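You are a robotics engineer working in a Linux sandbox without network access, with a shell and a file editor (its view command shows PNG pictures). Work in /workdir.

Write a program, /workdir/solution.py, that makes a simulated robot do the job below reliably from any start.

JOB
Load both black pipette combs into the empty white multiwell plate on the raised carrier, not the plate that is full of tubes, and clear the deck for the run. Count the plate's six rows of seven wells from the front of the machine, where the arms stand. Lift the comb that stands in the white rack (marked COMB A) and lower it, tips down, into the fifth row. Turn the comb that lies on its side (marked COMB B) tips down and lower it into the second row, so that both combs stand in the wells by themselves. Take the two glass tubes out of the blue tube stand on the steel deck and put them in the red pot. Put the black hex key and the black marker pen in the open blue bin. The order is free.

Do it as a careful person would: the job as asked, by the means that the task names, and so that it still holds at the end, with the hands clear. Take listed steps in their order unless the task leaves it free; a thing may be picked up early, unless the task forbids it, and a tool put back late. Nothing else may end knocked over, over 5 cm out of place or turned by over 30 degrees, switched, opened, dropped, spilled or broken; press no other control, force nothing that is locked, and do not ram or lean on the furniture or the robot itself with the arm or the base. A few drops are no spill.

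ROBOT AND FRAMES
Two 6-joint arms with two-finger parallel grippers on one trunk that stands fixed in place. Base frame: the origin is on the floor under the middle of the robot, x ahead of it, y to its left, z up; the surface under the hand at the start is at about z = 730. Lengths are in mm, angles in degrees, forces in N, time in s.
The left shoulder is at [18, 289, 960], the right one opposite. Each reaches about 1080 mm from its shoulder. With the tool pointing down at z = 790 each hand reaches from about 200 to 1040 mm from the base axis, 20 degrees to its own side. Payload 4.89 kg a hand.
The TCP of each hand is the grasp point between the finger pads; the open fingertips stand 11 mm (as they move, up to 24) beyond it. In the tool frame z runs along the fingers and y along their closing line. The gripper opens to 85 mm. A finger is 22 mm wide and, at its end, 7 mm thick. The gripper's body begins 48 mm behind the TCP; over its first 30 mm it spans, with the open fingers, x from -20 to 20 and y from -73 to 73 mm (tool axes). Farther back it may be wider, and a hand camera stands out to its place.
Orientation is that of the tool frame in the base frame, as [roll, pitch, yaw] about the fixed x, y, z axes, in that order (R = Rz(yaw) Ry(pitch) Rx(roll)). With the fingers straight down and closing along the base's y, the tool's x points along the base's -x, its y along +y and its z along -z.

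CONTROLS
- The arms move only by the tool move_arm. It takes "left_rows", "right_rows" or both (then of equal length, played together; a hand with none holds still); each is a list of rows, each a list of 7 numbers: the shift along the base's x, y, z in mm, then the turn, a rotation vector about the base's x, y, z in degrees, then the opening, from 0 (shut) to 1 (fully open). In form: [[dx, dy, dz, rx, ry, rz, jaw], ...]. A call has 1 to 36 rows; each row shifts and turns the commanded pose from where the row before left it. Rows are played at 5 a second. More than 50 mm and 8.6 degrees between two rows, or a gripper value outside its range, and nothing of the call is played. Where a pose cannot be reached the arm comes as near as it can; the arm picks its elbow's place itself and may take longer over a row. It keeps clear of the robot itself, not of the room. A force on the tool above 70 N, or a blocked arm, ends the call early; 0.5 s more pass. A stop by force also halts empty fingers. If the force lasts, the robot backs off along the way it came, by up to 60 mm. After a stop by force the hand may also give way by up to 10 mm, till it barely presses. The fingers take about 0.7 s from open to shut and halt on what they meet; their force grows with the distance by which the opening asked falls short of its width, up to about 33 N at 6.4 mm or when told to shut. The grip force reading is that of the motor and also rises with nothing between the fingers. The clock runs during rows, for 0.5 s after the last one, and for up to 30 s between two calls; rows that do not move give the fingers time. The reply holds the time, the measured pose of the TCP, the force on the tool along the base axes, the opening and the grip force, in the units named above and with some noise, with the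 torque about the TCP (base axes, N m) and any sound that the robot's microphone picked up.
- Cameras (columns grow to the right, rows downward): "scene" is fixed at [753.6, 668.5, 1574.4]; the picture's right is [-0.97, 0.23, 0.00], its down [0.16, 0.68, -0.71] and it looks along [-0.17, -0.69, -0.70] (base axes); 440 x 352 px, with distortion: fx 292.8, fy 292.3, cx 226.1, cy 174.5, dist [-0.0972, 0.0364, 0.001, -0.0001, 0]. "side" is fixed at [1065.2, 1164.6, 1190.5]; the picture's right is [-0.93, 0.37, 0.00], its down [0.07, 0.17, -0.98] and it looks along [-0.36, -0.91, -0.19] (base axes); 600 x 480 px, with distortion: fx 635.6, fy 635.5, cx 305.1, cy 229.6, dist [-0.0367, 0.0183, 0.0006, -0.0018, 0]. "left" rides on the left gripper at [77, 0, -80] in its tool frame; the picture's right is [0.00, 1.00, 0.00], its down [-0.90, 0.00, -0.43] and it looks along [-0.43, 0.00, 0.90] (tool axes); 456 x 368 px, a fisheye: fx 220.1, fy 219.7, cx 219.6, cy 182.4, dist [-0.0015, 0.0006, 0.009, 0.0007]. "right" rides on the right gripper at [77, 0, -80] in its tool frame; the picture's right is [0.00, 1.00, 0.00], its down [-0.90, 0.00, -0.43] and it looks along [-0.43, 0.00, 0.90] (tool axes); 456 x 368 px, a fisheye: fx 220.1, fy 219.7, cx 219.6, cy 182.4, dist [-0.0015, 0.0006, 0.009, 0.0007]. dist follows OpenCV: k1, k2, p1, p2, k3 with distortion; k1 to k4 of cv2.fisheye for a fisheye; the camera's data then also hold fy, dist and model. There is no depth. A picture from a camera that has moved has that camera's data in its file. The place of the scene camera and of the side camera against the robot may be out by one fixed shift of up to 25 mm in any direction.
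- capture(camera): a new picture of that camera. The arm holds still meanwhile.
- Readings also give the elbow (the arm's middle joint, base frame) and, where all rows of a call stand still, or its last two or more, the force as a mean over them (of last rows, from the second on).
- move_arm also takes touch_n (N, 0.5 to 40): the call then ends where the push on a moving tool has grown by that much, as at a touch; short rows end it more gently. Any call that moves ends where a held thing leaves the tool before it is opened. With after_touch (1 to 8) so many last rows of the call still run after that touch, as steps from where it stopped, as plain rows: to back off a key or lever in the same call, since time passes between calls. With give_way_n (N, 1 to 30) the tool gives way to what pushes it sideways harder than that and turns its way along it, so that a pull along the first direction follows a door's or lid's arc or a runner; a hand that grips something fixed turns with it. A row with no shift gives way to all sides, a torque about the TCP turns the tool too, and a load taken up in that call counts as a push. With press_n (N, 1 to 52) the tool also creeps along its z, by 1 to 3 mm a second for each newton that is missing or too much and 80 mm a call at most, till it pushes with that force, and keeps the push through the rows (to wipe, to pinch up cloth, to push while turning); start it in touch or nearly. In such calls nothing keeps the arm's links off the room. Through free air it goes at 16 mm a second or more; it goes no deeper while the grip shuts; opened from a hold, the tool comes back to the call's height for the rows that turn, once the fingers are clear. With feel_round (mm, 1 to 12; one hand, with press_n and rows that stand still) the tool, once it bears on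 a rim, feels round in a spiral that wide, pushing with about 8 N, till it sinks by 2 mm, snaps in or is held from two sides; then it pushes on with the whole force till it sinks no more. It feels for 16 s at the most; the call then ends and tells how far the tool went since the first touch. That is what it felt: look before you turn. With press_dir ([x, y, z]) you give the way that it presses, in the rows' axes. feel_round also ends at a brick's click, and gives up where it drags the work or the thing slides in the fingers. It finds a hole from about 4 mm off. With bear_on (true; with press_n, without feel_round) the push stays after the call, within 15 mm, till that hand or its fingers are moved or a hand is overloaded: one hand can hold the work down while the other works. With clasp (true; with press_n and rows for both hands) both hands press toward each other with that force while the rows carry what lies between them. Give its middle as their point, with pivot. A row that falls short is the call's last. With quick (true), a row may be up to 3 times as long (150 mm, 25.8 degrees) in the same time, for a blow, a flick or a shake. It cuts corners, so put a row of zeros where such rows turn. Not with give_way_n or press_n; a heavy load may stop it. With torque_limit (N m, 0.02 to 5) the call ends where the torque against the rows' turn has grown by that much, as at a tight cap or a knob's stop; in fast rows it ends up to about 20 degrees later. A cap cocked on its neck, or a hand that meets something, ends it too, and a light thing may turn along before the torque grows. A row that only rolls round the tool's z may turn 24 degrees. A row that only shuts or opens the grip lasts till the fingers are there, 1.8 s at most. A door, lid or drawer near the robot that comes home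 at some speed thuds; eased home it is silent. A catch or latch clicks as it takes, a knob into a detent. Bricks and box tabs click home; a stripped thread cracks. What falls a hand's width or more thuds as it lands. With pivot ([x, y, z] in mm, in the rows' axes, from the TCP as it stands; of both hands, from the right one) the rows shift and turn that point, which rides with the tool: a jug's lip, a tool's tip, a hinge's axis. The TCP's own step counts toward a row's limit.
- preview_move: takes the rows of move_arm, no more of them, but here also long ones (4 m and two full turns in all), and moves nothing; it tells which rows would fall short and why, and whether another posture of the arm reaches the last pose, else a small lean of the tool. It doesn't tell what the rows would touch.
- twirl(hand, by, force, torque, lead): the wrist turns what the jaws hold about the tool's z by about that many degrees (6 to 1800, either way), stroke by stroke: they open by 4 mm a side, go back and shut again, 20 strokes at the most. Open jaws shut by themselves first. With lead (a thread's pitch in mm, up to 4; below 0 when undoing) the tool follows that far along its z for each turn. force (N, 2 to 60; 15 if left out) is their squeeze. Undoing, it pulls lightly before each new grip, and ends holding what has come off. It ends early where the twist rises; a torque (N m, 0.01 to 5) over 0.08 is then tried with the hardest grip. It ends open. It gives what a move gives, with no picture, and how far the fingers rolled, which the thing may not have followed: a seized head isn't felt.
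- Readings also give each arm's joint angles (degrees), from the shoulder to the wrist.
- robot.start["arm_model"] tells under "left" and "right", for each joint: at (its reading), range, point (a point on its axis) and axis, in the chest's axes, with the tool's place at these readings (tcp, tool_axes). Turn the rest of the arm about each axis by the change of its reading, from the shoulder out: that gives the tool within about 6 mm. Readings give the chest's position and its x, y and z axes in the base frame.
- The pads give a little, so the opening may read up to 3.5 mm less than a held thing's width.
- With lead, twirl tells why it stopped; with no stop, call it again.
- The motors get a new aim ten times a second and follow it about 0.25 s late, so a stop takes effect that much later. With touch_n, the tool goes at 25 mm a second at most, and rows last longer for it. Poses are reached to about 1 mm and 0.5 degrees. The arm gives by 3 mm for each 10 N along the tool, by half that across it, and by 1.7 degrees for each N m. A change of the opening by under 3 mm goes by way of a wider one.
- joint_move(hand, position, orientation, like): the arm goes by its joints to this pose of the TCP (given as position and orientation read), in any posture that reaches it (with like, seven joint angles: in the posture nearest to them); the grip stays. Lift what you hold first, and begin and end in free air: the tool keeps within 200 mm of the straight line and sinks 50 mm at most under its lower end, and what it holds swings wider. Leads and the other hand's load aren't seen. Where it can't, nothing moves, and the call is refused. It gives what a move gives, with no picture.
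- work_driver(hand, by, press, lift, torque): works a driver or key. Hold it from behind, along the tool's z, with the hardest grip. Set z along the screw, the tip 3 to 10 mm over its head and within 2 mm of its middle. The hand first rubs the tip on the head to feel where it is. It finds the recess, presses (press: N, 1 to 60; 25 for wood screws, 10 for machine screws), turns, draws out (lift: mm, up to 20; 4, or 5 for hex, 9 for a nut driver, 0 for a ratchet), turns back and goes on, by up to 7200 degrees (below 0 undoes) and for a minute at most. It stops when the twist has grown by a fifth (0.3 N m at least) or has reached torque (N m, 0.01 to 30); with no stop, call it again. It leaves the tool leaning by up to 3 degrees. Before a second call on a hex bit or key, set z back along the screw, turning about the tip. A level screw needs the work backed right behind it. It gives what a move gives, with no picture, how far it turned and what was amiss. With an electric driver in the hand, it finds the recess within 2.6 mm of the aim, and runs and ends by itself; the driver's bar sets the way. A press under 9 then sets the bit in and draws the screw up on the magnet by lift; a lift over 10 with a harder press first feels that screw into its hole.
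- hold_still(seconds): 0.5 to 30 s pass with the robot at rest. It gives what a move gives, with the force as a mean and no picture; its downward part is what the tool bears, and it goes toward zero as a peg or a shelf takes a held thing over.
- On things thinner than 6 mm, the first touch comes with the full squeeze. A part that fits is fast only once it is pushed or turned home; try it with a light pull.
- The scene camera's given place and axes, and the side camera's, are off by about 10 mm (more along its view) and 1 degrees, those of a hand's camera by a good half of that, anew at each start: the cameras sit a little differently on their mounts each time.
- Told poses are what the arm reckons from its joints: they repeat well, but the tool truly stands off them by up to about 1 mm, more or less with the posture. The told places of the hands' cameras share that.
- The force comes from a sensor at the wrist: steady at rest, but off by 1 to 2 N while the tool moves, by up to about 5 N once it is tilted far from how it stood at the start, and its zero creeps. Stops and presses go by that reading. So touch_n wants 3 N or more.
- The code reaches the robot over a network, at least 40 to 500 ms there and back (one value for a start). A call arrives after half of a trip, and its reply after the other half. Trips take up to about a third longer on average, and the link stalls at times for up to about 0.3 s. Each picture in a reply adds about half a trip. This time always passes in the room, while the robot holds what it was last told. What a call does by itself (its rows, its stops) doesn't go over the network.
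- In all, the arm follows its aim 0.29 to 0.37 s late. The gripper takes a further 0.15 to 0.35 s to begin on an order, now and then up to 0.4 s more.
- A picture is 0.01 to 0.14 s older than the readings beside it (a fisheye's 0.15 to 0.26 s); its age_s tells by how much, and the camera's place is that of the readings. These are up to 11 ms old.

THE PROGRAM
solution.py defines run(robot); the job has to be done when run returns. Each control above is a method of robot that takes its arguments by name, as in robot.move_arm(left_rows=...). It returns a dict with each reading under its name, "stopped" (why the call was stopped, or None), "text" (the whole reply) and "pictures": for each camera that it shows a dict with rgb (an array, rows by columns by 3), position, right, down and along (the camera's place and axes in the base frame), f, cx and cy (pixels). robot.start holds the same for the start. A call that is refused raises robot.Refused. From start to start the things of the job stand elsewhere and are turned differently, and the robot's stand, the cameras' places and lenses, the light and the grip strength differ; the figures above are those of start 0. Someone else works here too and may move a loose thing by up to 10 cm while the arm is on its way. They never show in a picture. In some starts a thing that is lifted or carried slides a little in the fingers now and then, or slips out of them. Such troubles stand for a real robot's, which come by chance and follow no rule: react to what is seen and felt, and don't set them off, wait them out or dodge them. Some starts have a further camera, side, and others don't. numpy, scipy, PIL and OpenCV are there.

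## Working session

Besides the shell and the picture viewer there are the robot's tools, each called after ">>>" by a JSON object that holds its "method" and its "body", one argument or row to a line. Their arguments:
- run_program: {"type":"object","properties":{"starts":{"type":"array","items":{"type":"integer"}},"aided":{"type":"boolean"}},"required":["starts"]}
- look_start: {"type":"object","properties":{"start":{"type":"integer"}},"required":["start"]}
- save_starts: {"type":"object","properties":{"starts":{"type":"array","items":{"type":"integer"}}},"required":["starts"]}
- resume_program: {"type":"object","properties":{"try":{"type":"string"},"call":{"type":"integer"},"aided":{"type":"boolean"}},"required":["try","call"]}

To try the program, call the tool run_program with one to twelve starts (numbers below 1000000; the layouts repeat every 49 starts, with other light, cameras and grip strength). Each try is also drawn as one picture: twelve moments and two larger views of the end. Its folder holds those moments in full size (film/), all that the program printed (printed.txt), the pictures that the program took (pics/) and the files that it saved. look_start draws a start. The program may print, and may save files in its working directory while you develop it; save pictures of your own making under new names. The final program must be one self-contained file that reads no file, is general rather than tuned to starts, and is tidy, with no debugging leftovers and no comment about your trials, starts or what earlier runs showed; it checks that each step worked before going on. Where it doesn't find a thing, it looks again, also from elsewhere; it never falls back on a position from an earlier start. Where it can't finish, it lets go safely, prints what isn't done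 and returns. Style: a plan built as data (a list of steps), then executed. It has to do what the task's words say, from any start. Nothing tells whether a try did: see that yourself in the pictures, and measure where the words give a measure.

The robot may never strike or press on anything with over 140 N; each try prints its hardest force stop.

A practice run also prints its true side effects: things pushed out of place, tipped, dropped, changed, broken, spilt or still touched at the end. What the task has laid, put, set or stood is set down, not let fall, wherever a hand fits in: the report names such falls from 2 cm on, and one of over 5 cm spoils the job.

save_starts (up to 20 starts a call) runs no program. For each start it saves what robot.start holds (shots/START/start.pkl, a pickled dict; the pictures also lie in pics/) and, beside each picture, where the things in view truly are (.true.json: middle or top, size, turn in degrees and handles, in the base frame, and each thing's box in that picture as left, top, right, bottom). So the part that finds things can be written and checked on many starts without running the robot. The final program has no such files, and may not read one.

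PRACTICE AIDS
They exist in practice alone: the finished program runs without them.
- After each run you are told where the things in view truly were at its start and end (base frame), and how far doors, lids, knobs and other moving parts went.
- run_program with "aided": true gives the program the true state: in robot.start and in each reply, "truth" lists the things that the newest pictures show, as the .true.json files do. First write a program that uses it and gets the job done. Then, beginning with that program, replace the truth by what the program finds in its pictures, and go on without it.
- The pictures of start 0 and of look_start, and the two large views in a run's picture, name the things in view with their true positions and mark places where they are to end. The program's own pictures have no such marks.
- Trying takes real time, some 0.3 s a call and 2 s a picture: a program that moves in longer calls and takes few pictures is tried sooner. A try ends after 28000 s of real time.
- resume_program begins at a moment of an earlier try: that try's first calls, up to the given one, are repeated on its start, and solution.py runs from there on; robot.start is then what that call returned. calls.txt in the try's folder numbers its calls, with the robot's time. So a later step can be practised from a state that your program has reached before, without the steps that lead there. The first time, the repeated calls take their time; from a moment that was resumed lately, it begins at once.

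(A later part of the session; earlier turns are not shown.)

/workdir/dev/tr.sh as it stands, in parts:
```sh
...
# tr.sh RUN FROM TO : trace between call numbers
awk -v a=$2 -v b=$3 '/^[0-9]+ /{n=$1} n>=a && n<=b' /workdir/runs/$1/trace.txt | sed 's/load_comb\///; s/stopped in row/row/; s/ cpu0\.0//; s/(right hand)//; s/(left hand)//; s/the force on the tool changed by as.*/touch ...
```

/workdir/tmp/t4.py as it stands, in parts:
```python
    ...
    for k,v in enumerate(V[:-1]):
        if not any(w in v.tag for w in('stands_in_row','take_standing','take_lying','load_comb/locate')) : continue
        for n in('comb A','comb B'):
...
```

View /workdir/runs/042_start297/film.png

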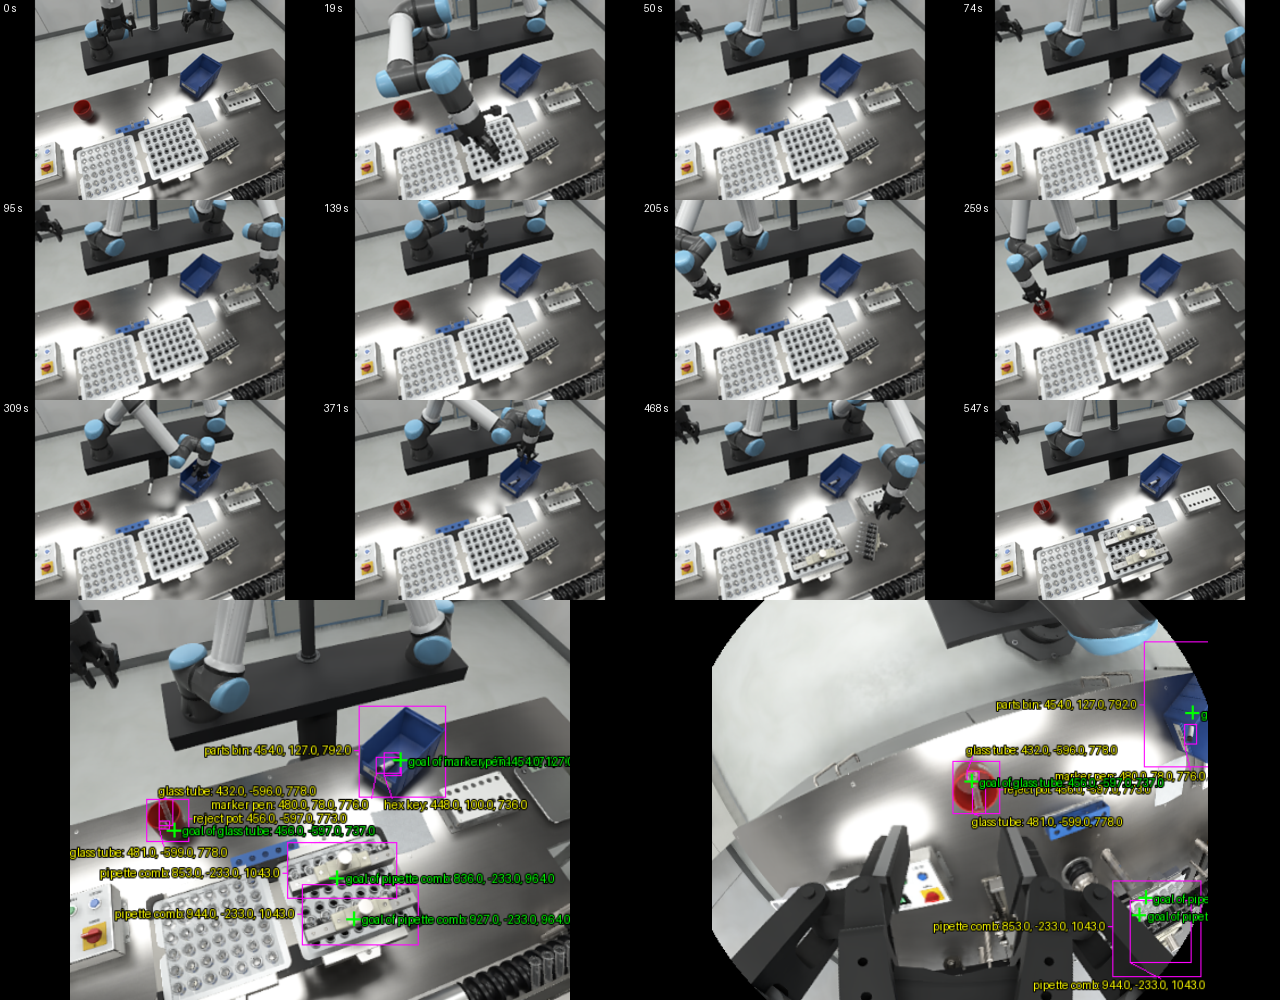

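```bash
cd /workdir && ls runs/042_start297 runs/042_start297/film && ls runs/042_start297/pics | grep png | tr '\n' ' ' && sed -n 100,135p runs/042_start297/calls.txt | tr '\n' ';'; cat dev/mont.py
```

```text
runs/042_start297:
calls.txt
film
film.png
pics
printed.txt
solution.py

runs/042_start297/film:
00_0s.png
01_19s.png
02_50s.png
03_74s.png
04_95s.png
05_139s.png
06_205s.png
07_259s.png
08_309s.png
09_371s.png
10_468s.png
11_547s.png
000_left.png 000_right.png 000_scene.png 000_side.png 005_right.png 007_right.png 009_right.png 012_right.png 015_right.png 017_right.png 020_right.png 024_right.png 029_left.png 031_left.png 035_left.png 038_left.png 041_left.png 044_left.png 046_left.png 049_left.png 052_left.png 055_left.png 059_right.png 062_right.png 064_right.png 066_right.png 069_right.png 071_right.png 073_right.png 076_right.png 083_right.png 090_right.png 092_right.png 094_right.png 097_right.png 099_right.png 106_right.png 114_right.png 116_right.png 119_right.png 133_right.png 141_right.png 143_right.png 146_right.png 155_right.png 162_right.png 165_right.png 167_right.png 173_right.png 178_right.png 180_right.png 187_right.png 190_left.png 193_left.png 202_left.png 205_left.png 210_left.png 215_left.png 217_left.png 226_right.png 228_right.png 100 286.8 s move_arm;101 289.5 s move_arm;102 292.1 s move_arm;103 293.6 s move_arm;104 295.8 s move_arm;105 300.8 s move_arm;106 302.8 s move_arm;107 302.9 s capture;108 307.4 s move_arm;109 309.5 s move_arm;110 312.1 s move_arm;111 313.5 s move_arm;112 316.2 s move_arm;113 319.9 s move_arm;114 319.9 s capture;115 325.2 s move_arm;116 325.3 s capture;117 331.6 s move_arm;118 331.7 s capture;119 333.6 s move_arm;120 336.4 s move_arm;121 339.0 s move_arm;122 340.5 s move_arm;123 342.5 s move_arm;124 344.8 s move_arm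;125 349.4 s move_arm;126 349.5 s capture;127 354.0 s move_arm;128 356.0 s move_arm;129 357.8 s move_arm;130 359.3 s move_arm;131 361.9 s move_arm;132 365.6 s move_arm;133 365.7 s capture;134 370.7 s move_arm;135 370.8 s capture;import sys, cv2, numpy as np, glob
run=sys.argv[1]; ims=[]
for n in sys.argv[2:]:
    f=glob.glob(f'runs/{run}/pics/{int(n):03d}_*.png')[0]
    im=cv2.imread(f); im=cv2.resize(im,(456,368)); cv2.putText(im,n,(5,20),0,.6,(0,255,255),2); ims.append(im)
while len(ims)%3: ims.append(ims[0]*0)
cv2.imwrite('tmp/a.png',np.vstack([np.hstack(ims[i:i+3]) for i in range(0,len(ims),3)]))
```

```bash
cd /workdir && python3 dev/mont.py 042_start297 133 141 143 146 155 162 && echo ok
```

```text
ok
```

View /workdir/tmp/a.png

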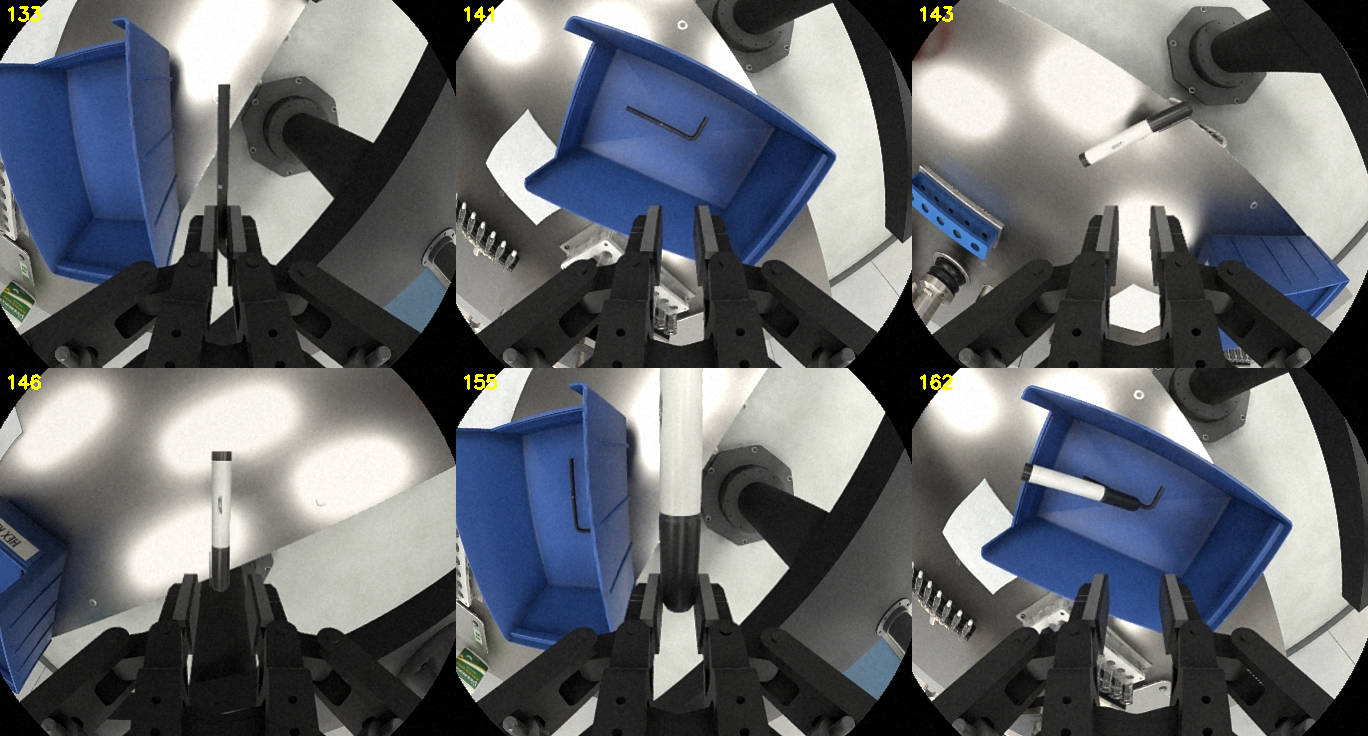

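```bash
cd /workdir && for s in 294 295 300 302 303 296; do echo "== $s"; ls runs/042_start$s/pics | grep png | awk -F_ '$1>105' | sed 's/.png//; s/_right/r/; s/_left/l/' | tr '\n' ' '; echo; done
```

```text
== 294
110r 117r 119r 122r 140r 148r 150r 152r 161r 164r 174r 182r 185r 190r 195r 197r 203r 207l 209l 218l 220l 226l 230l 232l 242r 244r 
== 295
108r 115r 118r 120r 136r 144r 146r 148r 158r 166r 168r 174r 178r 181r 188r 192l 194l 204l 206l 213l 216l 218l 223l 227l 230l 232l 241l 244l 251l 254l 256l 264l 266l 272l 276l 278l 289r 291r 
== 300
106r 114r 116r 119r 131r 145r 153r 155r 157r 166r 174r 176r 182r 186r 188r 195r 199l 201l 210l 212l 217l 221l 224l 227l 238l 240l 248l 251l 256l 260l 262l 265l 274r 277r 
== 302
107r 114r 117r 120r 134r 143r 146r 167r 175r 178r 180r 189r 196r 199r 204r 208r 211r 217r 221l 223l 231l 234l 239l 243l 246l 256r 258r 
== 303
110r 117r 119r 122r 135r 137r 154r 162r 164r 166r 176r 184r 187r 193r 198r 200r 207r 210l 212l 221l 223l 231l 235l 237l 245r 247r 
== 296
108r 116r 119r 121r 139r 144r 146r 151r 163r 171r 173r 179r 184r 186r 193r 196l 198l 207l 209l 216l 219l 222l 232r 234r 
```

View /workdir/runs/042_start295/film.png

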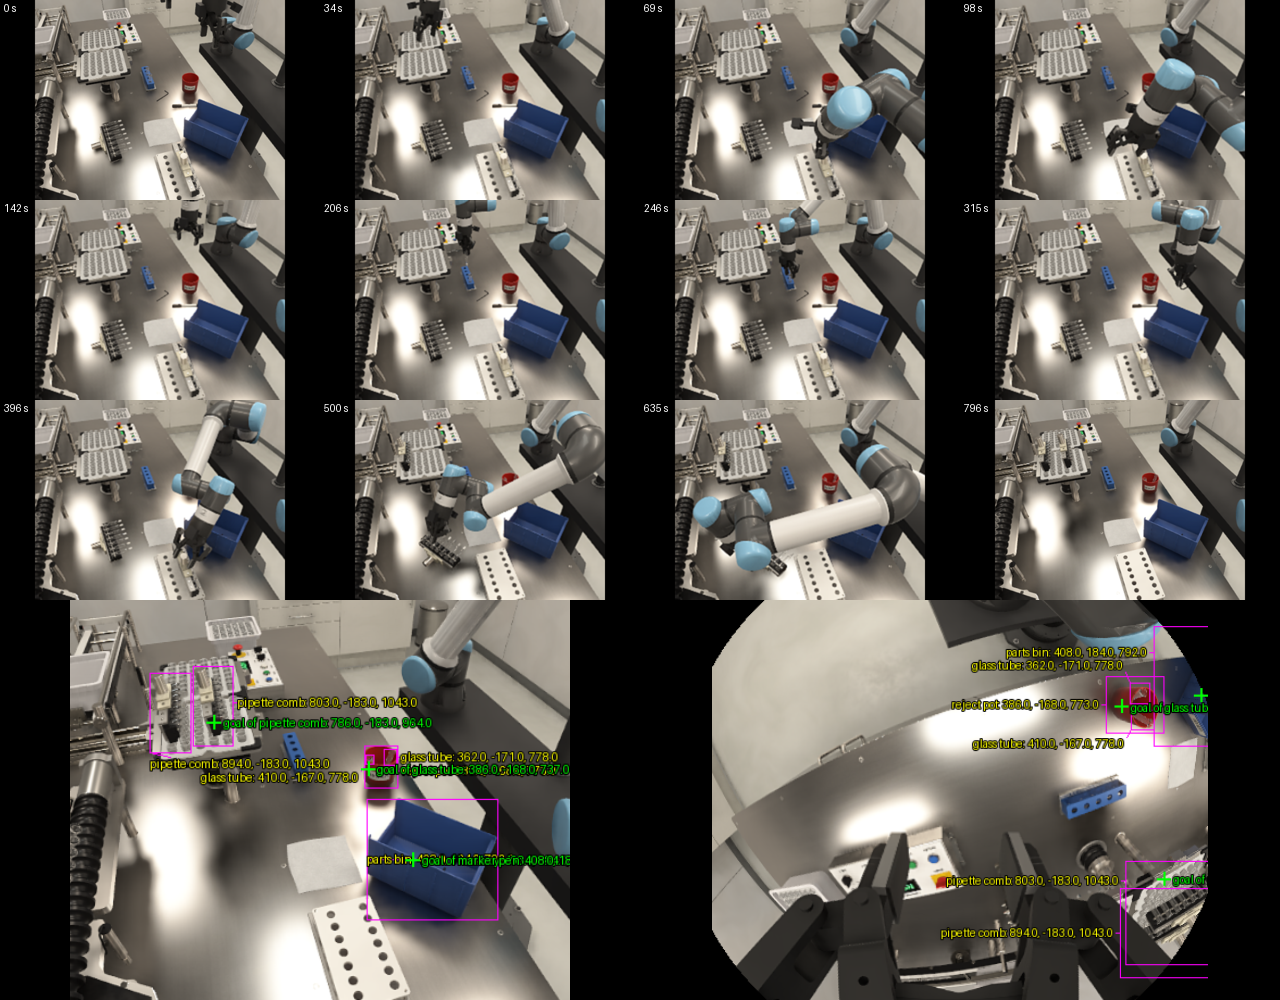

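```bash
cd /workdir && python3 dev/mont.py 042_start295 204 206 213 216 218 223 227 230 232 241 244 251 254 256 264 && sed -n 165,250p runs/042_start295/calls.txt | awk '{printf "%s:%s%s ", $1,$2,substr($4,1,1)}'; ls runs/042_start295/pics | grep json | tail -22 | head -3; cat runs/042_start295/pics/213_left.json | head -c 600
```

```text
165:470.3m 166:474.1m 167:476.0m 168:478.4m 169:481.8m 170:482.0c 171:487.2m 172:487.3c 173:490.3m 174:493.0m 175:494.8m 176:499.9m 177:503.7m 178:503.9c 179:535.9m 180:536.1c 181:541.2m 182:541.4c 183:544.5m 184:547.4m 185:549.4m 186:557.4m 187:557.5c 188:563.0m 189:567.7m 190:567.8c 191:600.2m 192:600.4c 193:609.7m 194:609.8c 195:612.8m 196:615.7m 197:617.3m 198:619.0m 199:622.2m 200:624.2m 201:626.5m 202:630.0m 203:630.2c 204:635.2m 205:635.3c 206:638.3m 207:641.0m 208:642.6m 209:644.3m 210:652.3m 211:656.9m 212:657.0c 213:689.4m 214:689.6c 215:697.0m 216:697.2c 217:700.2m 218:702.9m 219:704.9m 220:708.2m 221:710.0m 222:712.4m 223:716.1m 224:716.2c 225:721.2m 226:721.4c 227:724.3m 228:727.3m 229:729.3m 230:737.3m 231:737.4c 232:742.8m 233:746.6m 234:748.7m 235:748.9c 236:753.3m 237:753.5c 238:757.6m 239:759.1m 240:760.7m 241:766.5m 242:768.2m 243:770.2m 244:778.7m 245:779.8m 246:786.2m 247:786.3c 248:789.4m 249:789.5c 250:796.4m 194_left.json
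204_left.json
206_left.json
{"position": [723.8, 171.1, 1100.1], "right": [0.3465, 0.9381, -0.0045], "down": [0.8477, -0.3111, 0.4298], "along": [0.4017, -0.1527, -0.9029], "f": 220.1, "cx": 219.6, "cy": 182.4, "fy": 219.7, "dist": [-0.0015, 0.0006, 0.009, 0.0007], "model": "fisheye", "age_s": 0.172}
```

View /workdir/tmp/a.png

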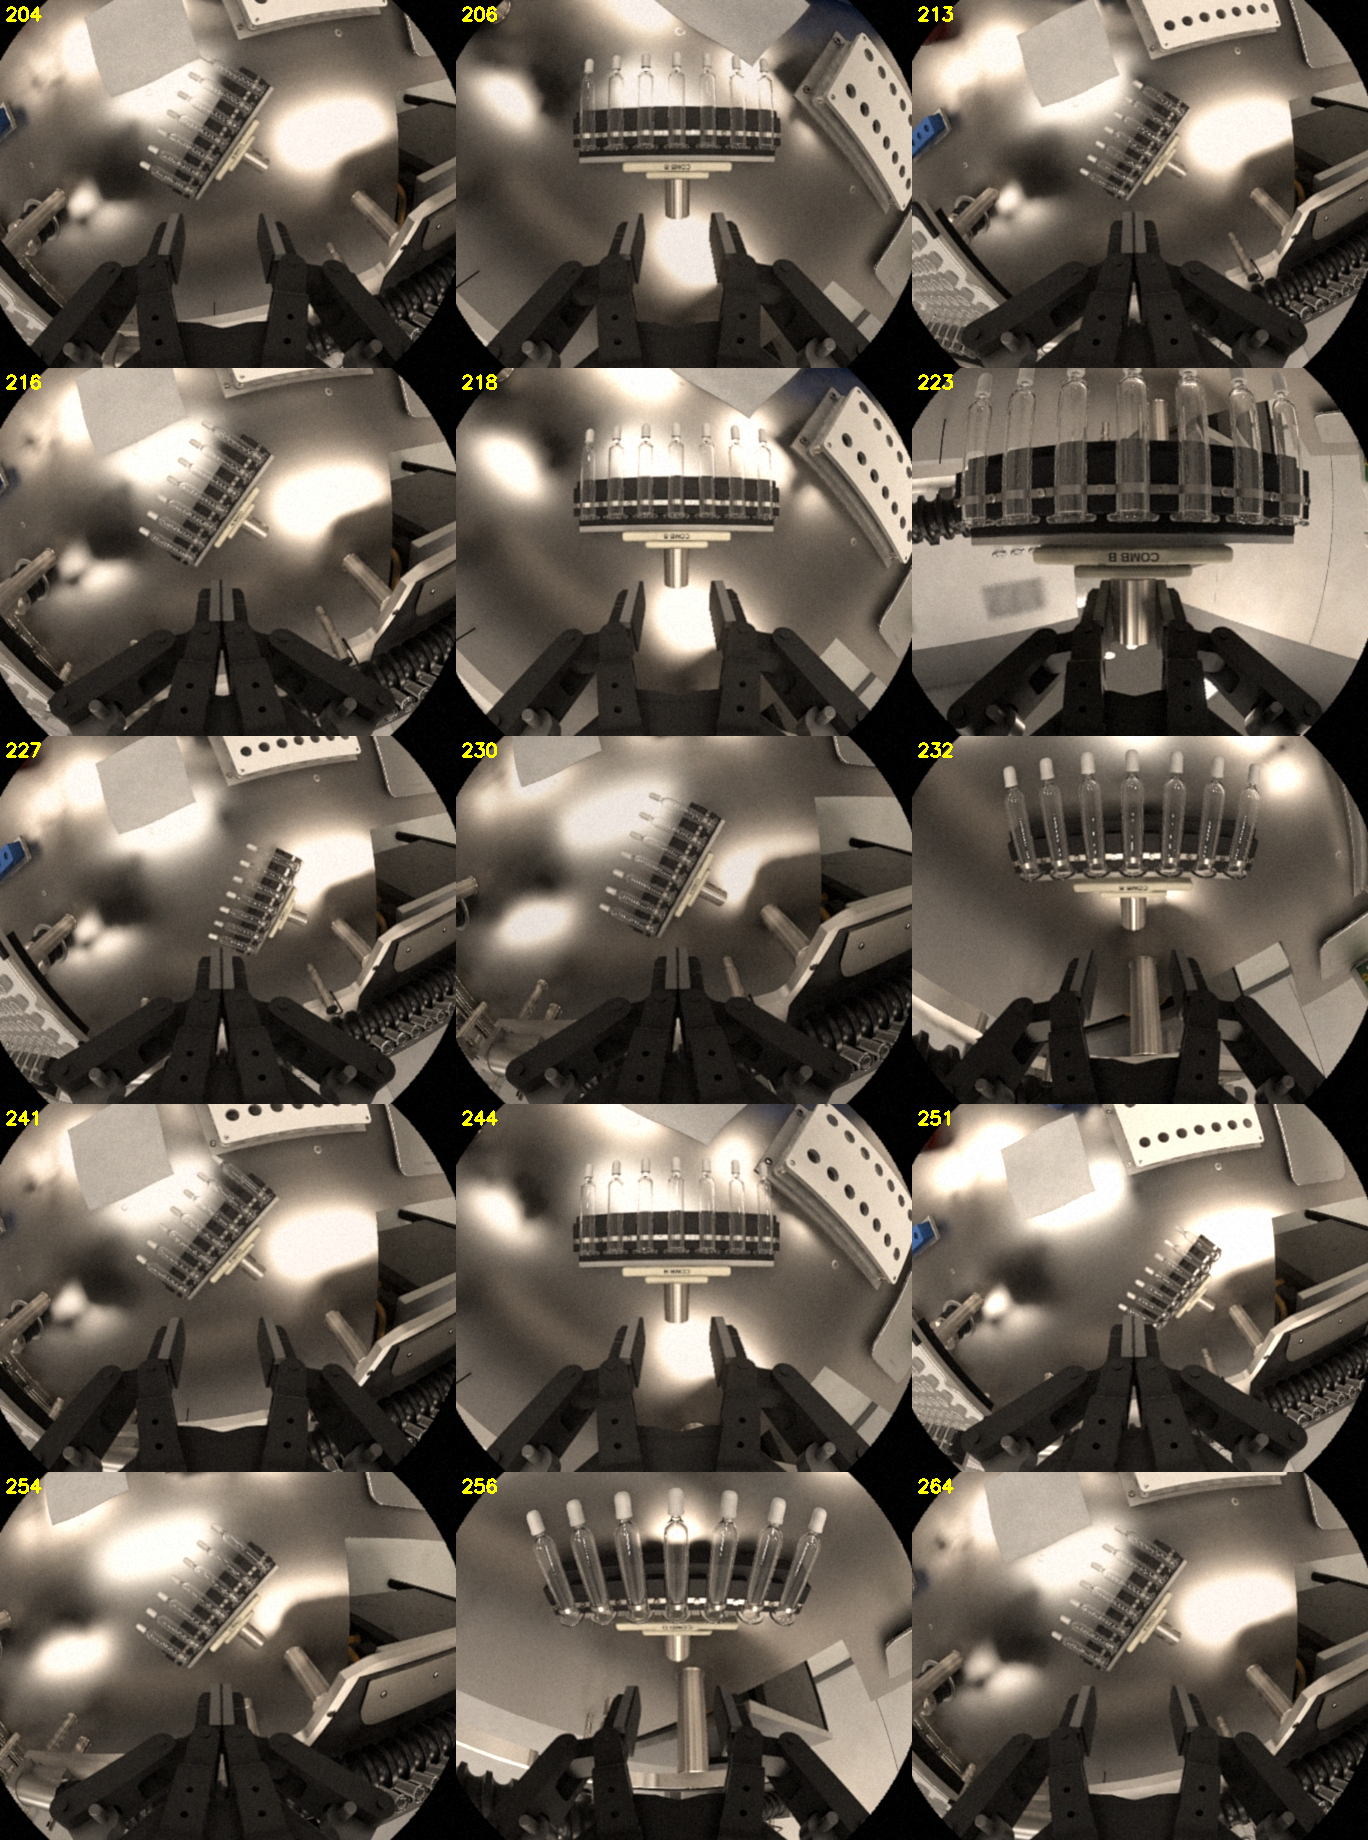

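```bash
cd /workdir && cat dev/slips.py | head -20; for d in runs/03[3-9]_* runs/04[01]_*; do f=$d/trace.txt; [ -f $f ] || continue; grep -B2 "left the tool" $f | grep -E "^[0-9]+ " | sed "s|^|$(basename $d) |" | sed 's/attempt\///; s/load_comb\///; s/T\[[^]]*\]//; s/stopped in row/row/; s/(.* hand).*//' | cut -c1-170; done | grep -v -E "stow|PIC" | head -60
```

```text
import glob,re,sys
for f in sorted(glob.glob('runs/0[23]*/trace.txt')):
    L=open(f).read().splitlines(); take=None; last=None; prev=None
    if not any('job is done' in l or 'not done' in l for l in L): continue
    for l in L:
        m=re.match(r'(\d+) t(\d+) (\w) (\S+) n(\d+) -> \[(.*?)\].*gap(\S+) g(\S+)(.*)',l)
        if m:
            prev,last=last,m
            if 'take/grip' in m[4]: take=m; lift=None
            if 'carry' in m[4] and 'slide' not in m[4]: lift=prev
        if 'slipped' in l and take:
            row=re.search(r'row (\d+)',last[9])
            print(f[5:17],l.split(': the ')[1][:6],'t+',int(last[2])-int((lift or take)[2]),last[4].split('/',2)[-1][-26:],f"row {row[1] if row else '-'}/{last[5]}",'z',last[6].split(',')[2],'gap',take[7],prev[7],'g',prev[8],'thud' in last[9])
033_start217 78 t183 r body/press n4 -> [479.1, -325.9, 754.4] F[-1.5, -0.5, 6.2]  gap13.9 g0.0
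033_start217 79 t186 r body/grip/stay n3 -> [479.3, -325.6, 754.5] F[-1.5, -0.5, 6.4]  gap6.5 g40.8
033_start217 80 t188 r body n11 -> [477.6, -325.2, 760.0] F[0.3, -0.4, 2.5]  gap4.1 g0.1 STOP row 6 
033_start219 25 t58 r body/grip/stay n3 -> [461.5, -137.7, 754.1] F[-0.4, -0.7, 5.2]  gap6.3 g40.9
033_start219 26 t61 r body n8 -> [460.5, -140.3, 756.2] F[-0.8, -0.5, 9.1]  gap5.7 g40.8
033_start219 27 t63 r body n8 -> [461.8, -137.9, 759.4] F[0.6, -0.4, 1.9]  gap3.9 g0.1 STOP row 8 
033_start219 82 t187 r body/press n4 -> [473.4, -140.9, 754.2] F[-0.8, -0.8, 4.6]  gap14.1 g0.3
033_start219 83 t188 r body/grip/stay n3 -> [473.5, -140.7, 754.1] F[-0.9, -0.8, 5.2]  gap6.3 g41.4
033_start219 84 t190 r body n10 -> [473.6, -138.8, 759.6] F[-0.1, -1.1, 2.4]  gap3.9 g0.1 STOP row 5 
033_start219 112 t258 r body/press n4 -> [491.8, -146.6, 754.2] F[-0.9, -0.8, 4.8]  gap14.1 g0.1
033_start219 113 t260 r body/grip/stay n3 -> [491.5, -146.2, 754.1] F[0.7, 1.0, 4.6]  gap6.3 g41.2
033_start219 114 t262 r body n6 -> [490.3, -148.1, 759.8] F[1.3, -0.3, 1.8]  gap3.9 g0.3 STOP row 6 
034_start219 13 t34 r body n10 -> [459.8, -138.3, 754.3] F[1.2, -1.5, 6.1]  gap5.7 g6.3
034_start219 14 t41 r body/grip/stay n3 -> [459.8, -138.3, 754.3] F[1.1, -1.4, 6.1]  gap5.7 g6.1
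034_start219 15 t43 r body/line n5 -> [459.4, -138.5, 766.3] F[0.1, 0.0, -0.5]  gap0.0 g34.2 STOP row 5 
034_start219 182 t438 r body/press n4 -> [479.5, -141.9, 754.1] F[-1.1, -0.6, 4.9]  gap14.1 g0.2
034_start219 183 t440 r body/grip/stay n3 -> [479.3, -141.6, 754.0] F[-2.3, -0.1, 5.5]  gap6.3 g39.3
034_start219 184 t442 r body n11 -> [479.6, -146.0, 759.0] F[0.5, 0.1, 0.2]  gap10.8 g0.0 STOP row 8 
035_start218 95 t231 r body/lower/feel n11 -> [417.6, 233.5, 757.8] F[0.1, -0.7, 1.1]  gap6.5 g4.2 STOP row 10 
035_start218 96 t235 r body/put_back/line n13 -> [417.2, 233.2, 908.4] F[0.1, 0.2, 0.2]  gap6.5 g3.8
035_start218 97 t239 r body/put_back/travel n11 -> [571.3, 63.3, 923.8] F[-0.4, 0.3, -0.3]  gap0.0 g19.3 STOP row 11 
035_start219 62 t187 r body/put_back/feel n4 -> [460.8, -137.9, 791.1] F[0.4, -0.3, -0.5]  gap5.7 g5.9
035_start219 63 t189 r body/put_back/feel n4 -> [461.3, -137.8, 779.1] F[0.2, 0.0, -0.4]  gap5.7 g6.4
035_start219 64 t191 r body/put_back/feel n4 -> [461.5, -137.7, 767.2] F[0.4, -0.2, 0.1]  gap0.0 g22.4 STOP row 4 
035_start219 93 t284 r body/put_back/feel n3 -> [466.2, -140.7, 842.2] F[0.1, -0.2, -0.4]  gap5.7 g6.9
035_start219 94 t286 r body/put_back/feel n4 -> [465.7, -140.7, 828.7] F[0.1, -0.3, -0.9]  gap5.7 g7.1
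035_start219 95 t288 r body/put_back/feel n4 -> [466.4, -140.6, 817.4] F[0.1, -0.1, -0.3]  gap0.0 g34.9 STOP row 4 
035_start219 111 t336 r body/carry n7 -> [531.1, -157.0, 851.4] F[0.5, 0.1, -1.0]  gap5.7 g7.1
035_start219 112 t339 r body/over/arrive/travel n36 -> [533.7, -113.3, 867.8] F[0.2, -0.6, -0.1]  gap0.0 g33.8 STOP row 10 
035_start219 127 t382 r body/carry n7 -> [442.7, -128.6, 851.7] F[0.0, -0.2, -0.5]  gap5.7 g7.6
035_start219 128 t388 r body/over/arrive/travel n36 -> [472.5, 24.8, 921.3] F[0.2, -0.4, 0.2]  gap0.0 g34.9 STOP row 24 
035_start219 154 t456 r body/take/grip/stay n3 -> [425.9, -40.4, 754.1] F[0.5, 0.4, 9.1]  gap5.7 g7.4
035_start219 155 t459 r body/carry n8 -> [424.4, -41.2, 849.2] F[-0.3, -0.1, -0.5]  gap0.0 g32.4 STOP row 8 
035_start219 204 t584 r body/carry n7 -> [428.6, -59.9, 851.0] F[-0.2, 0.5, -0.6]  gap5.7 g6.8
035_start219 205 t587 r body/over/arrive/travel n5 -> [428.5, -60.0, 921.6] F[-0.4, 0.0, -0.6]  gap5.7 g6.8
035_start219 206 t589 r body/over/arrive/travel n12 -> [450.2, 74.1, 918.3] F[0.0, 0.4, -0.6]  gap0.0 g33.2 STOP row 9 
036_start219 65 t141 r body/grip/stay n3 -> [460.1, -137.2, 754.5] F[-0.2, -0.2, -0.3]  gap14.7 g0.0
036_start219 66 t143 r body/grip/stay n3 -> [460.1, -137.3, 754.6] F[-0.2, -0.6, 0.1]  gap6.0 g0.5
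036_start219 67 t145 r body/grip/stay n3 -> [460.2, -137.1, 758.9] F[0.0, -0.4, 1.0]  gap0.0 g24.6 STOP row 2 
037_start219 14 t37 r body n11 -> [461.3, -137.7, 758.2] F[-4.2, -0.7, 31.7]  gap0.0 g32.5
037_start219 15 t39 r body/line n4 -> [459.9, -138.5, 758.3] F[0.2, 0.8, 4.0]  gap0.0 g33.1
037_start219 16 t40 r body/recover/line n9 -> [460.2, -138.7, 764.3] F[0.8, -0.5, -0.9]  gap0.0 g33.7 STOP row 4 
037_start219 77 t199 r body n11 -> [463.8, -138.4, 758.2] F[-3.5, 0.3, 27.6]  gap0.0 g33.1
037_start219 78 t201 r body/line n4 -> [462.5, -139.0, 758.6] F[0.8, 0.9, 3.3]  gap0.0 g32.8
037_start219 79 t202 r body/recover/line n9 -> [462.0, -139.6, 762.7] F[0.5, -0.4, -0.8]  gap0.0 g34.2 STOP row 3 
037_start222 82 t217 r body n10 -> [526.1, -122.3, 758.0] F[-3.2, -2.8, 28.0]  gap0.0 g29.0
037_start222 83 t219 r body/line n4 -> [525.5, -122.4, 758.8] F[0.5, -0.2, 1.5]  gap0.0 g28.8
037_start222 84 t220 r body/recover/line n9 -> [525.1, -122.5, 762.1] F[0.3, -0.2, -0.2]  gap0.0 g21.7 STOP row 3 
039_start226 173 t455 l locate/look_at/travel n17 -> [755.8, 37.1, 992.1] F[0.7, -7.2, 2.6]  gap0.0 g23.6 STOP row 1 
039_start226 194 t531 l take_lying/take/grip/stay n3 -> [821.7, 104.2, 757.1] F[0.6, 0.8, 0.9]  gap24.8 g30.2
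039_start226 195 t538 l take_lying/carry n36 -> [755.3, 80.4, 982.7] F[-0.1, -7.0, 2.9]  gap0.0 g23.1 STOP row 36 
039_start232 198 t551 l locate/look_at/travel n18 -> [805.1, 130.0, 1142.7] F[0.1, 4.1, -1.2]  gap0.0 g19.4 STOP row 1 
039_start232 217 t630 l take_lying/take/grip/stay n3 -> [862.5, 216.3, 757.7] F[0.0, 0.1, 0.5]  gap24.8 g24.8
039_start232 218 t636 l take_lying/carry n36 -> [830.0, 190.9, 877.9] F[-0.5, 2.4, -0.5]  gap0.0 g18.8 STOP row 27 
041_start235 101 t285 r recover/line n9 -> [572.5, -105.1, 770.1] F[-0.4, 0.4, -0.2]  gap0.0 g33.2 STOP row 5 
041_start235 112 t308 r recover/line n9 -> [571.1, -104.7, 769.4] F[-0.3, 0.2, 0.2]  gap0.0 g32.7 STOP row 5 
041_start235 124 t336 r recover/line n9 -> [521.6, -104.1, 769.1] F[-0.4, 0.1, -0.2]  gap0.0 g29.9 STOP row 5 
041_start235 259 t748 r seat/travel n5 -> [551.2, 290.2, 1073.5] F[-0.7, -0.2, -5.2]  gap24.9 g40.7
041_start235 260 t753 r seat/travel n27 -> [833.3, -179.7, 1261.4] F[-1.0, 1.8, 0.0]  gap0.0 g33.1 STOP row 26 
041_start235 477 t3154 l take_lying/take/grip/stay n3 -> [861.4, 106.7, 761.0] F[-1.8, 0.8, 1.4]  gap24.4 g41.3
```

```bash
cd /workdir && python3 dev/mont.py 042_start300 210 212 217 221 224 227 && cp tmp/a.png tmp/b.png && python3 dev/mont.py 042_start302 120 134 143 146 167 175 && cp tmp/a.png tmp/c.png && python3 dev/mont.py 042_start303 119 122 135 137 154 162 && python3 -c "
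import cv2,numpy as np
cv2.imwrite('tmp/a.png',np.vstack([cv2.imread('tmp/c.png'),cv2.imread('tmp/a.png')]))"; sed -n 98,145p runs/042_start302/calls.txt | awk '{printf "%s:%s%s ", $1,$2,substr($4,1,1)}'
```

```text
98:288.1m 99:291.2m 100:292.7m 101:294.6m 102:296.1m 103:298.4m 104:300.6m 105:302.9m 106:311.8m 107:311.9c 108:313.8m 109:316.5m 110:319.1m 111:320.6m 112:322.4m 113:323.8m 114:327.9m 115:328.0c 116:334.0m 117:335.9m 118:336.0c 119:337.9m 120:340.6m 121:343.0m 122:344.5m 123:346.2m 124:347.7m 125:350.4m 126:353.1m 127:355.8m 128:358.5m 129:361.2m 130:363.9m 131:365.5m 132:367.8m 133:370.3m 134:374.0m 135:376.1m 136:376.2c 137:380.8m 138:382.3m 139:384.4m 140:387.3m 141:388.8m 142:391.5m 143:395.4m 144:395.6c 145:400.8m 
```

View /workdir/tmp/a.png

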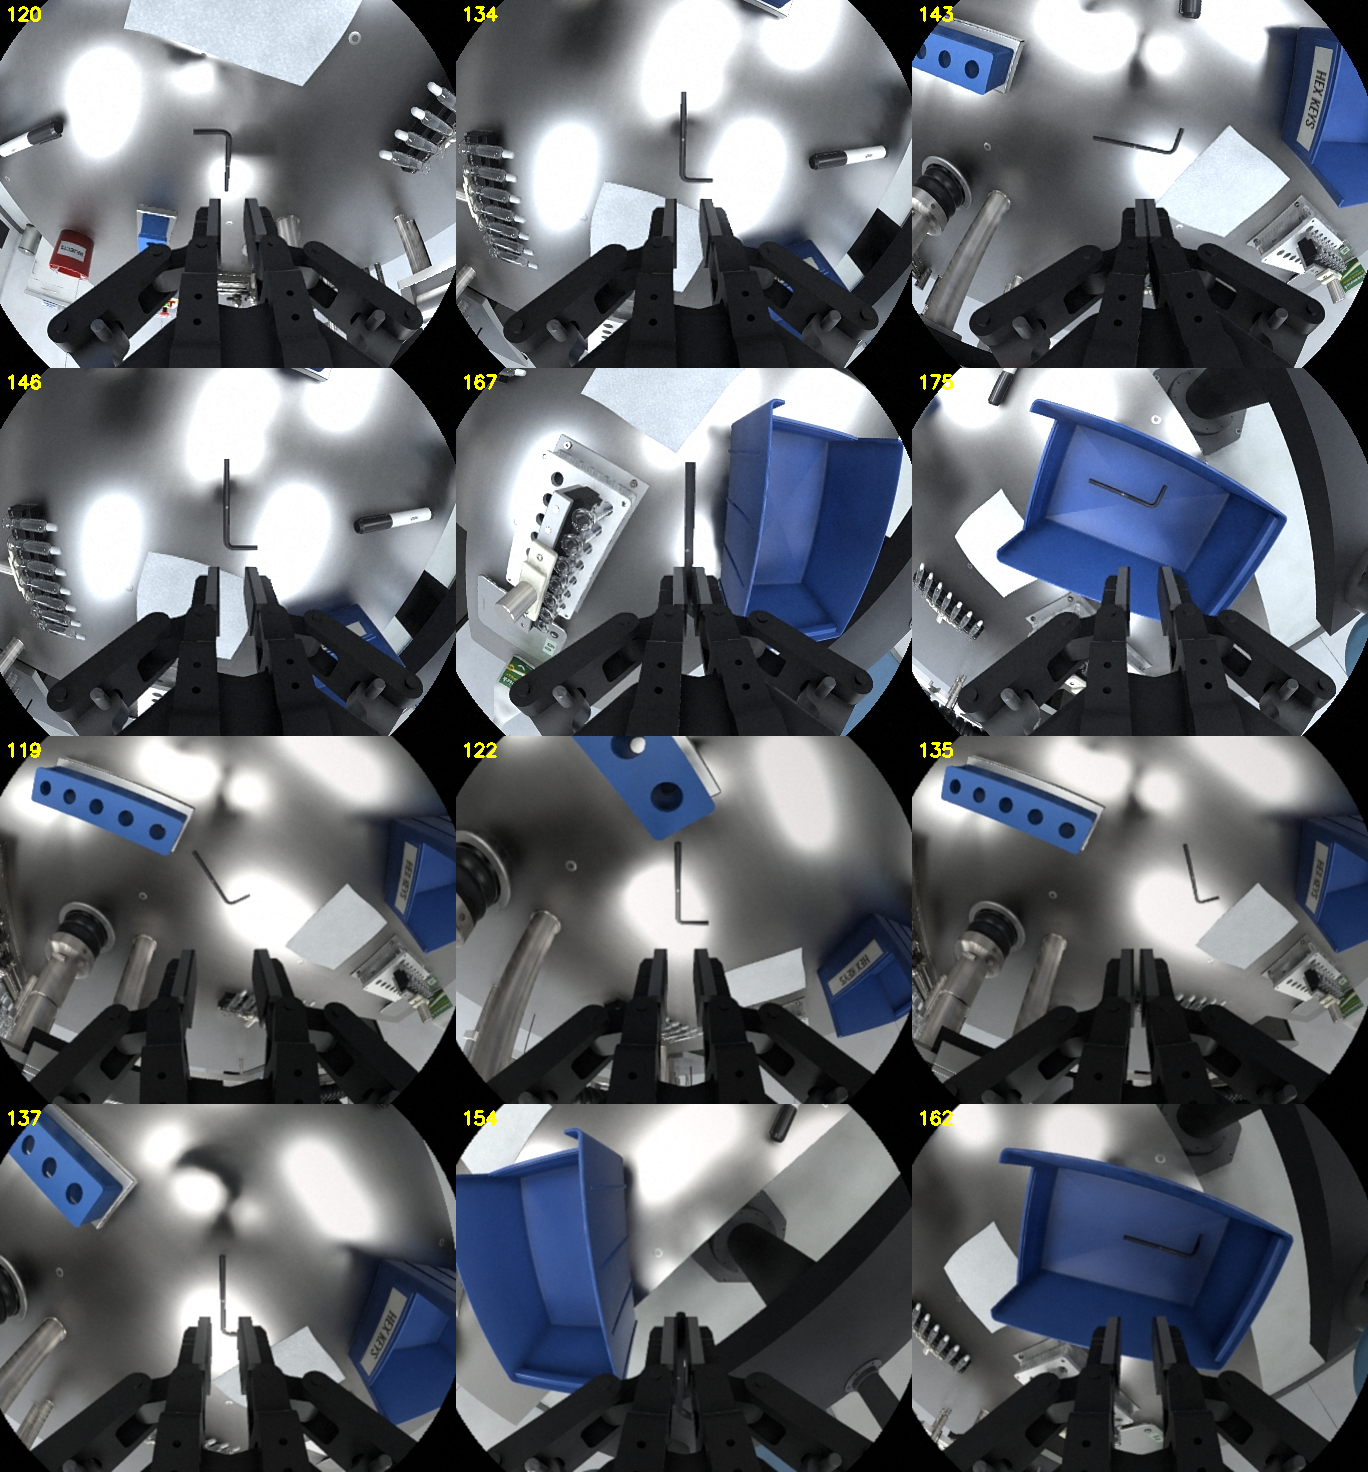

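```bash
cd /workdir && cat dev/pics.py dev/cellof.py; cat src/p3_shape.py | sed -n 60,196p; python3 dev/pics.py 041_start235 83 84 85 86 87 88
```

```text
import sys, cv2, numpy as np, pickle
run=sys.argv[1]; L=pickle.load(open(f'runs/{run}/log.pkl','rb'))['log']; ims=[]
for n in sys.argv[2:]:
    im=cv2.resize(np.ascontiguousarray(L[int(n)]['pic']['rgb'][:,:,::-1]),None,fx=1.5,fy=1.5); cv2.putText(im,n,(5,20),0,.6,(0,255,255),2); ims.append(im)
while len(ims)%2: ims.append(ims[0]*0)
cv2.imwrite('tmp/a.png',np.vstack([np.hstack(ims[i:i+2]) for i in range(0,len(ims),2)]))
from lib import *
import lib
def cellof(run,k):
    log,st=loadlog(run); e=log[k]
    class R: start=st
    c=Cell(R); c.reading=dict(st,**e['state']); c.plate,c.rack=e['plate'],e['rack']
    for n in('unseen deck','unseen machine'): c.obstacles.pop(n,None)
    c.obstacles.update({n:[Obstacle(c.plate,*b) for b in bs] for n,bs in MACHINE.items()}); c.obstacles['rack']=[Obstacle(c.rack,*RACK)]
    for n,p in e['poses'].items(): c.note(n,p)
    for a in(c.left,c.right): a.mount=e['mounts'][a.side]
    return c,e
def nearest(arm,pose,gap,ignore):
    q=arm.chain.solve(pose)
    if q is None: return 'unreach'
    p,links=arm.chain.links(q); h=arm.hand(gap); balls=np.r_[links,np.c_[apply(p,h[:,:3]),h[:,3]]]
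    best=min(((o.distance(balls[:,:3])-balls[:,3]).min(),n,int((o.distance(balls[:,:3])-balls[:,3]).argmin())-len(links)) for n,g in arm.cell.obstacles.items() if n not in ignore for o in g)
    return f'{best[0]:.0f} {best[1]} #{best[2]}/{len(h)}'
def block(low, high, look, **options):
    ring = [(low[0], low[1]), (high[0], low[1]), (high[0], high[1]), (low[0], high[1])]
    return prism(ring, low[2], high[2], look, **options)


def rod(x, y, radius, low, high, look, **options):
    angles = np.radians(np.arange(0, 360, 15))
    return prism(np.c_[np.cos(angles), np.sin(angles)] * radius + [x, y], low, high, look, **options)


def moved(pose, moves, about):
    """A pose after each of some small moves (shift and rotation vector) in the frame given."""
    steps = np.tile(np.eye(4), (len(moves), 1, 1))
    steps[:, :3, :3] = Rotation.from_rotvec(moves[:, 3:], degrees=True).as_matrix()
    steps[:, :3, 3] = moves[:, :3]
    return about @ steps @ inverse(about) @ pose


def best_fit(fits):
    return max(fits, key=lambda fit: fit[0], default=(0.0, None))


class Shape:
    """Convex parts that can be fitted to the edges in pictures.

    The grain is the size of its features. A slim shape would also fit any line or corner,
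    so it has to show all of its four sides. Tones are points that look dark, and points that look light.
    """

    def __init__(self, parts, grain, slim=False, tones=None):
        self.parts, self.grain, self.slim, self.tones = parts, grain, slim, tones
        self.corners = np.vstack([part.corners for part in parts])

    def edges(self, view, pose, spacing=4.0):
        """Rows of point, outward direction, layer, sign and weight in view, and the weight out of it."""
        eye = apply(inverse(pose), view.eye)
        rows = np.vstack([part.edges(eye, spacing / view.focal[0]) for part in self.parts])
        for part in self.parts:
            if part.opaque:
                rows = rows[~part.hides(eye, rows[:, :3] + 0.1 * rows[:, 3:6])]
        shown = view.shows(apply(pose, rows[:, :3]))
        return rows[shown], rows[~shown, 8].sum()

    def coarseness(self, view, pose):
        """The grain in pixels."""
        return self.grain * view.focal[0] / np.linalg.norm(apply(pose, self.corners.mean(0)) - view.eye)

    @staticmethod
    def _drawn(view, pose, rows):
        pixels = view.project(apply(pose, rows[:, :3]))
        return pixels, unit(view.project(apply(pose, rows[:, :3] + 0.3 * rows[:, 3:6])) - pixels)

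    @staticmethod
    def _steps(view, rows, pixels, outward, scale):
        """The step across each edge, signed as expected, and the step that counts as a full one."""
        image = view.layers(0.6 * scale)
        inner, outer = pick(image, pixels - scale * outward), pick(image, pixels + scale * outward)
        layer = rows[:, 6].astype(int)
        step = (inner - outer)[..., np.arange(len(rows)), layer]
        full = FULL_CONTRAST[layer] * ((inner + outer)[..., GREY] / 2 + 25)
        return np.where(rows[:, 7] == 0, np.abs(step), step * rows[:, 7]), full

    def _toned(self, views, trials):
        """How well the pictures show the shape's tones at some poses, from 0 to 1."""
        if self.tones is None or not views:
            return np.ones(len(trials))
        dark, light = (np.median([pick(view.grey, view.project(apply_each(trials, points))) for view in views], (0, 2))
                       for points in self.tones)
        return np.clip(2.2 * (1 - dark / (light + 1)), 0.1, 1)

    def agreement(self, views, trials, coarse):
        """How well the pictures show the shape's edges at poses close to the first one."""
        total, weight = np.zeros(len(trials)), 1.0
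        for view in views:
            scale = np.clip(np.round(2 * coarse * self.coarseness(view, trials[0])) / 2, 1.5, 8)
            rows, unseen = self.edges(view, trials[0], 2.5 * scale)
            pixels = view.project(apply_each(trials, rows[:, :3]))
            step, full = self._steps(view, rows, pixels, self._drawn(view, trials[0], rows)[1], scale)
            total += (np.tanh(step / full) * (pick(view.field, pixels) > 0)) @ rows[:, 8]
            weight += rows[:, 8].sum() + 0.25 * unseen
        return total / weight * self._toned(views, trials)

    def score(self, views, pose):
        """The part of the shape's edges that meets sharp edges in the pictures."""
        met, shown, hidden = np.zeros(4), np.full(4, 0.25), 0.0
        for view in views:
            rows, unseen = self.edges(view, pose, 3.0 if self.slim else 4.0)
            misses, weights = self._misses(view, pose, rows, 2.5)
            side = np.round(np.arctan2(rows[:, 4], rows[:, 3]) * 2 / np.pi).astype(int) % 4
            met += np.bincount(side, weights * np.exp(-0.5 * (misses / 1.2) ** 2), 4)
            shown += np.bincount(side, rows[:, 8], 4)
            hidden += unseen
        whole = met.sum() / (shown.sum() + 0.25 * hidden)
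        return (np.sqrt(whole * (met / shown).min()) if self.slim else whole) * self._toned(views, pose[None])[0]

    def search(self, views, pose, spread, about):
        """(score, pose) of the best fit within about the spread (mm and degrees, in the frame given) of a guess."""
        random, best, width = np.random.default_rng(1), np.zeros(6), np.array(spread, float)
        for coarse in (1.0, 1.0, 0.8, 0.6, 0.5, 0.4, 0.3):
            moves = np.r_[[best], best + width * random.standard_normal((300, 6))]
            value = self.agreement(views, moved(pose, moves, about), coarse)
            value -= 0.002 * ((moves / np.maximum(spread, 1e-6)) ** 2).sum(1)
            leaders = moves[np.argsort(-value)[:10]]
            best, width = leaders[0], 0.35 * width + 0.65 * np.sqrt(((leaders - leaders[0]) ** 2).mean(0))
        poses = [self.refine(views, pose, spread, about, move) for move in (best, np.zeros(6))]
        return best_fit((self.score(views, pose), pose) for pose in poses)

    def refine(self, views, pose, spread, about, move=np.zeros(6)):
        """Pull the shape's edges onto the nearest edges of the pictures."""
        stiffness = 4 / np.maximum(spread, 1e-3) ** 2
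        for reach in (3.5, 3.0, 2.5, 2.0, 2.0, 1.5):
            now, *nudged = moved(pose, move + np.r_[[np.zeros(6)], 0.05 * np.eye(6)], about)
            found = []
            for view in views:
                rows = self.edges(view, now)[0]
                pixels, outward = self._drawn(view, now, rows)
                slopes = [((view.project(apply(trial, rows[:, :3])) - pixels) * outward).sum(1) / 0.05
                          for trial in nudged]
                found.append((np.transpose(slopes), *self._misses(view, now, rows, reach)))
            slopes, misses, weights = map(np.concatenate, zip(*found))
            step = np.zeros(6)
            for _ in range(5):
                trusted = slopes.T * weights / (1 + ((misses - slopes @ step) / (0.4 * reach)) ** 2) ** 2
                step = np.linalg.solve(trusted @ slopes + np.diag(stiffness), trusted @ misses - stiffness * move)
            move = move + step
        return moved(pose, move[None], about)[0]

    def _misses(self, view, pose, rows, reach):
        """How far outward of each edge point the picture has an edge, and how much that counts."""
        pixels, outward = self._drawn(view, pose, rows)
        offsets = np.arange(-reach - 0.5, reach + 0.6, 0.5)
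        step, full = self._steps(view, rows, pixels + offsets[:, None, None] * outward, outward, 1.0)
        offsets, before, middle, after = offsets[1:-1], step[:-2], step[1:-1], step[2:]
        strength = np.tanh(middle / full[1:-1]).clip(0) * (middle >= before) * (middle > after)
        best = (strength * np.exp(-0.5 * (offsets[:, None] / reach) ** 2)).argmax(0), np.arange(len(rows))
        between = 0.25 * (after - before)[best] / np.maximum((2 * middle - before - after)[best], 1e-6)
        return offsets[best[0]] + between.clip(-0.25, 0.25), rows[:, 8] * strength[best] ** 1.5
```

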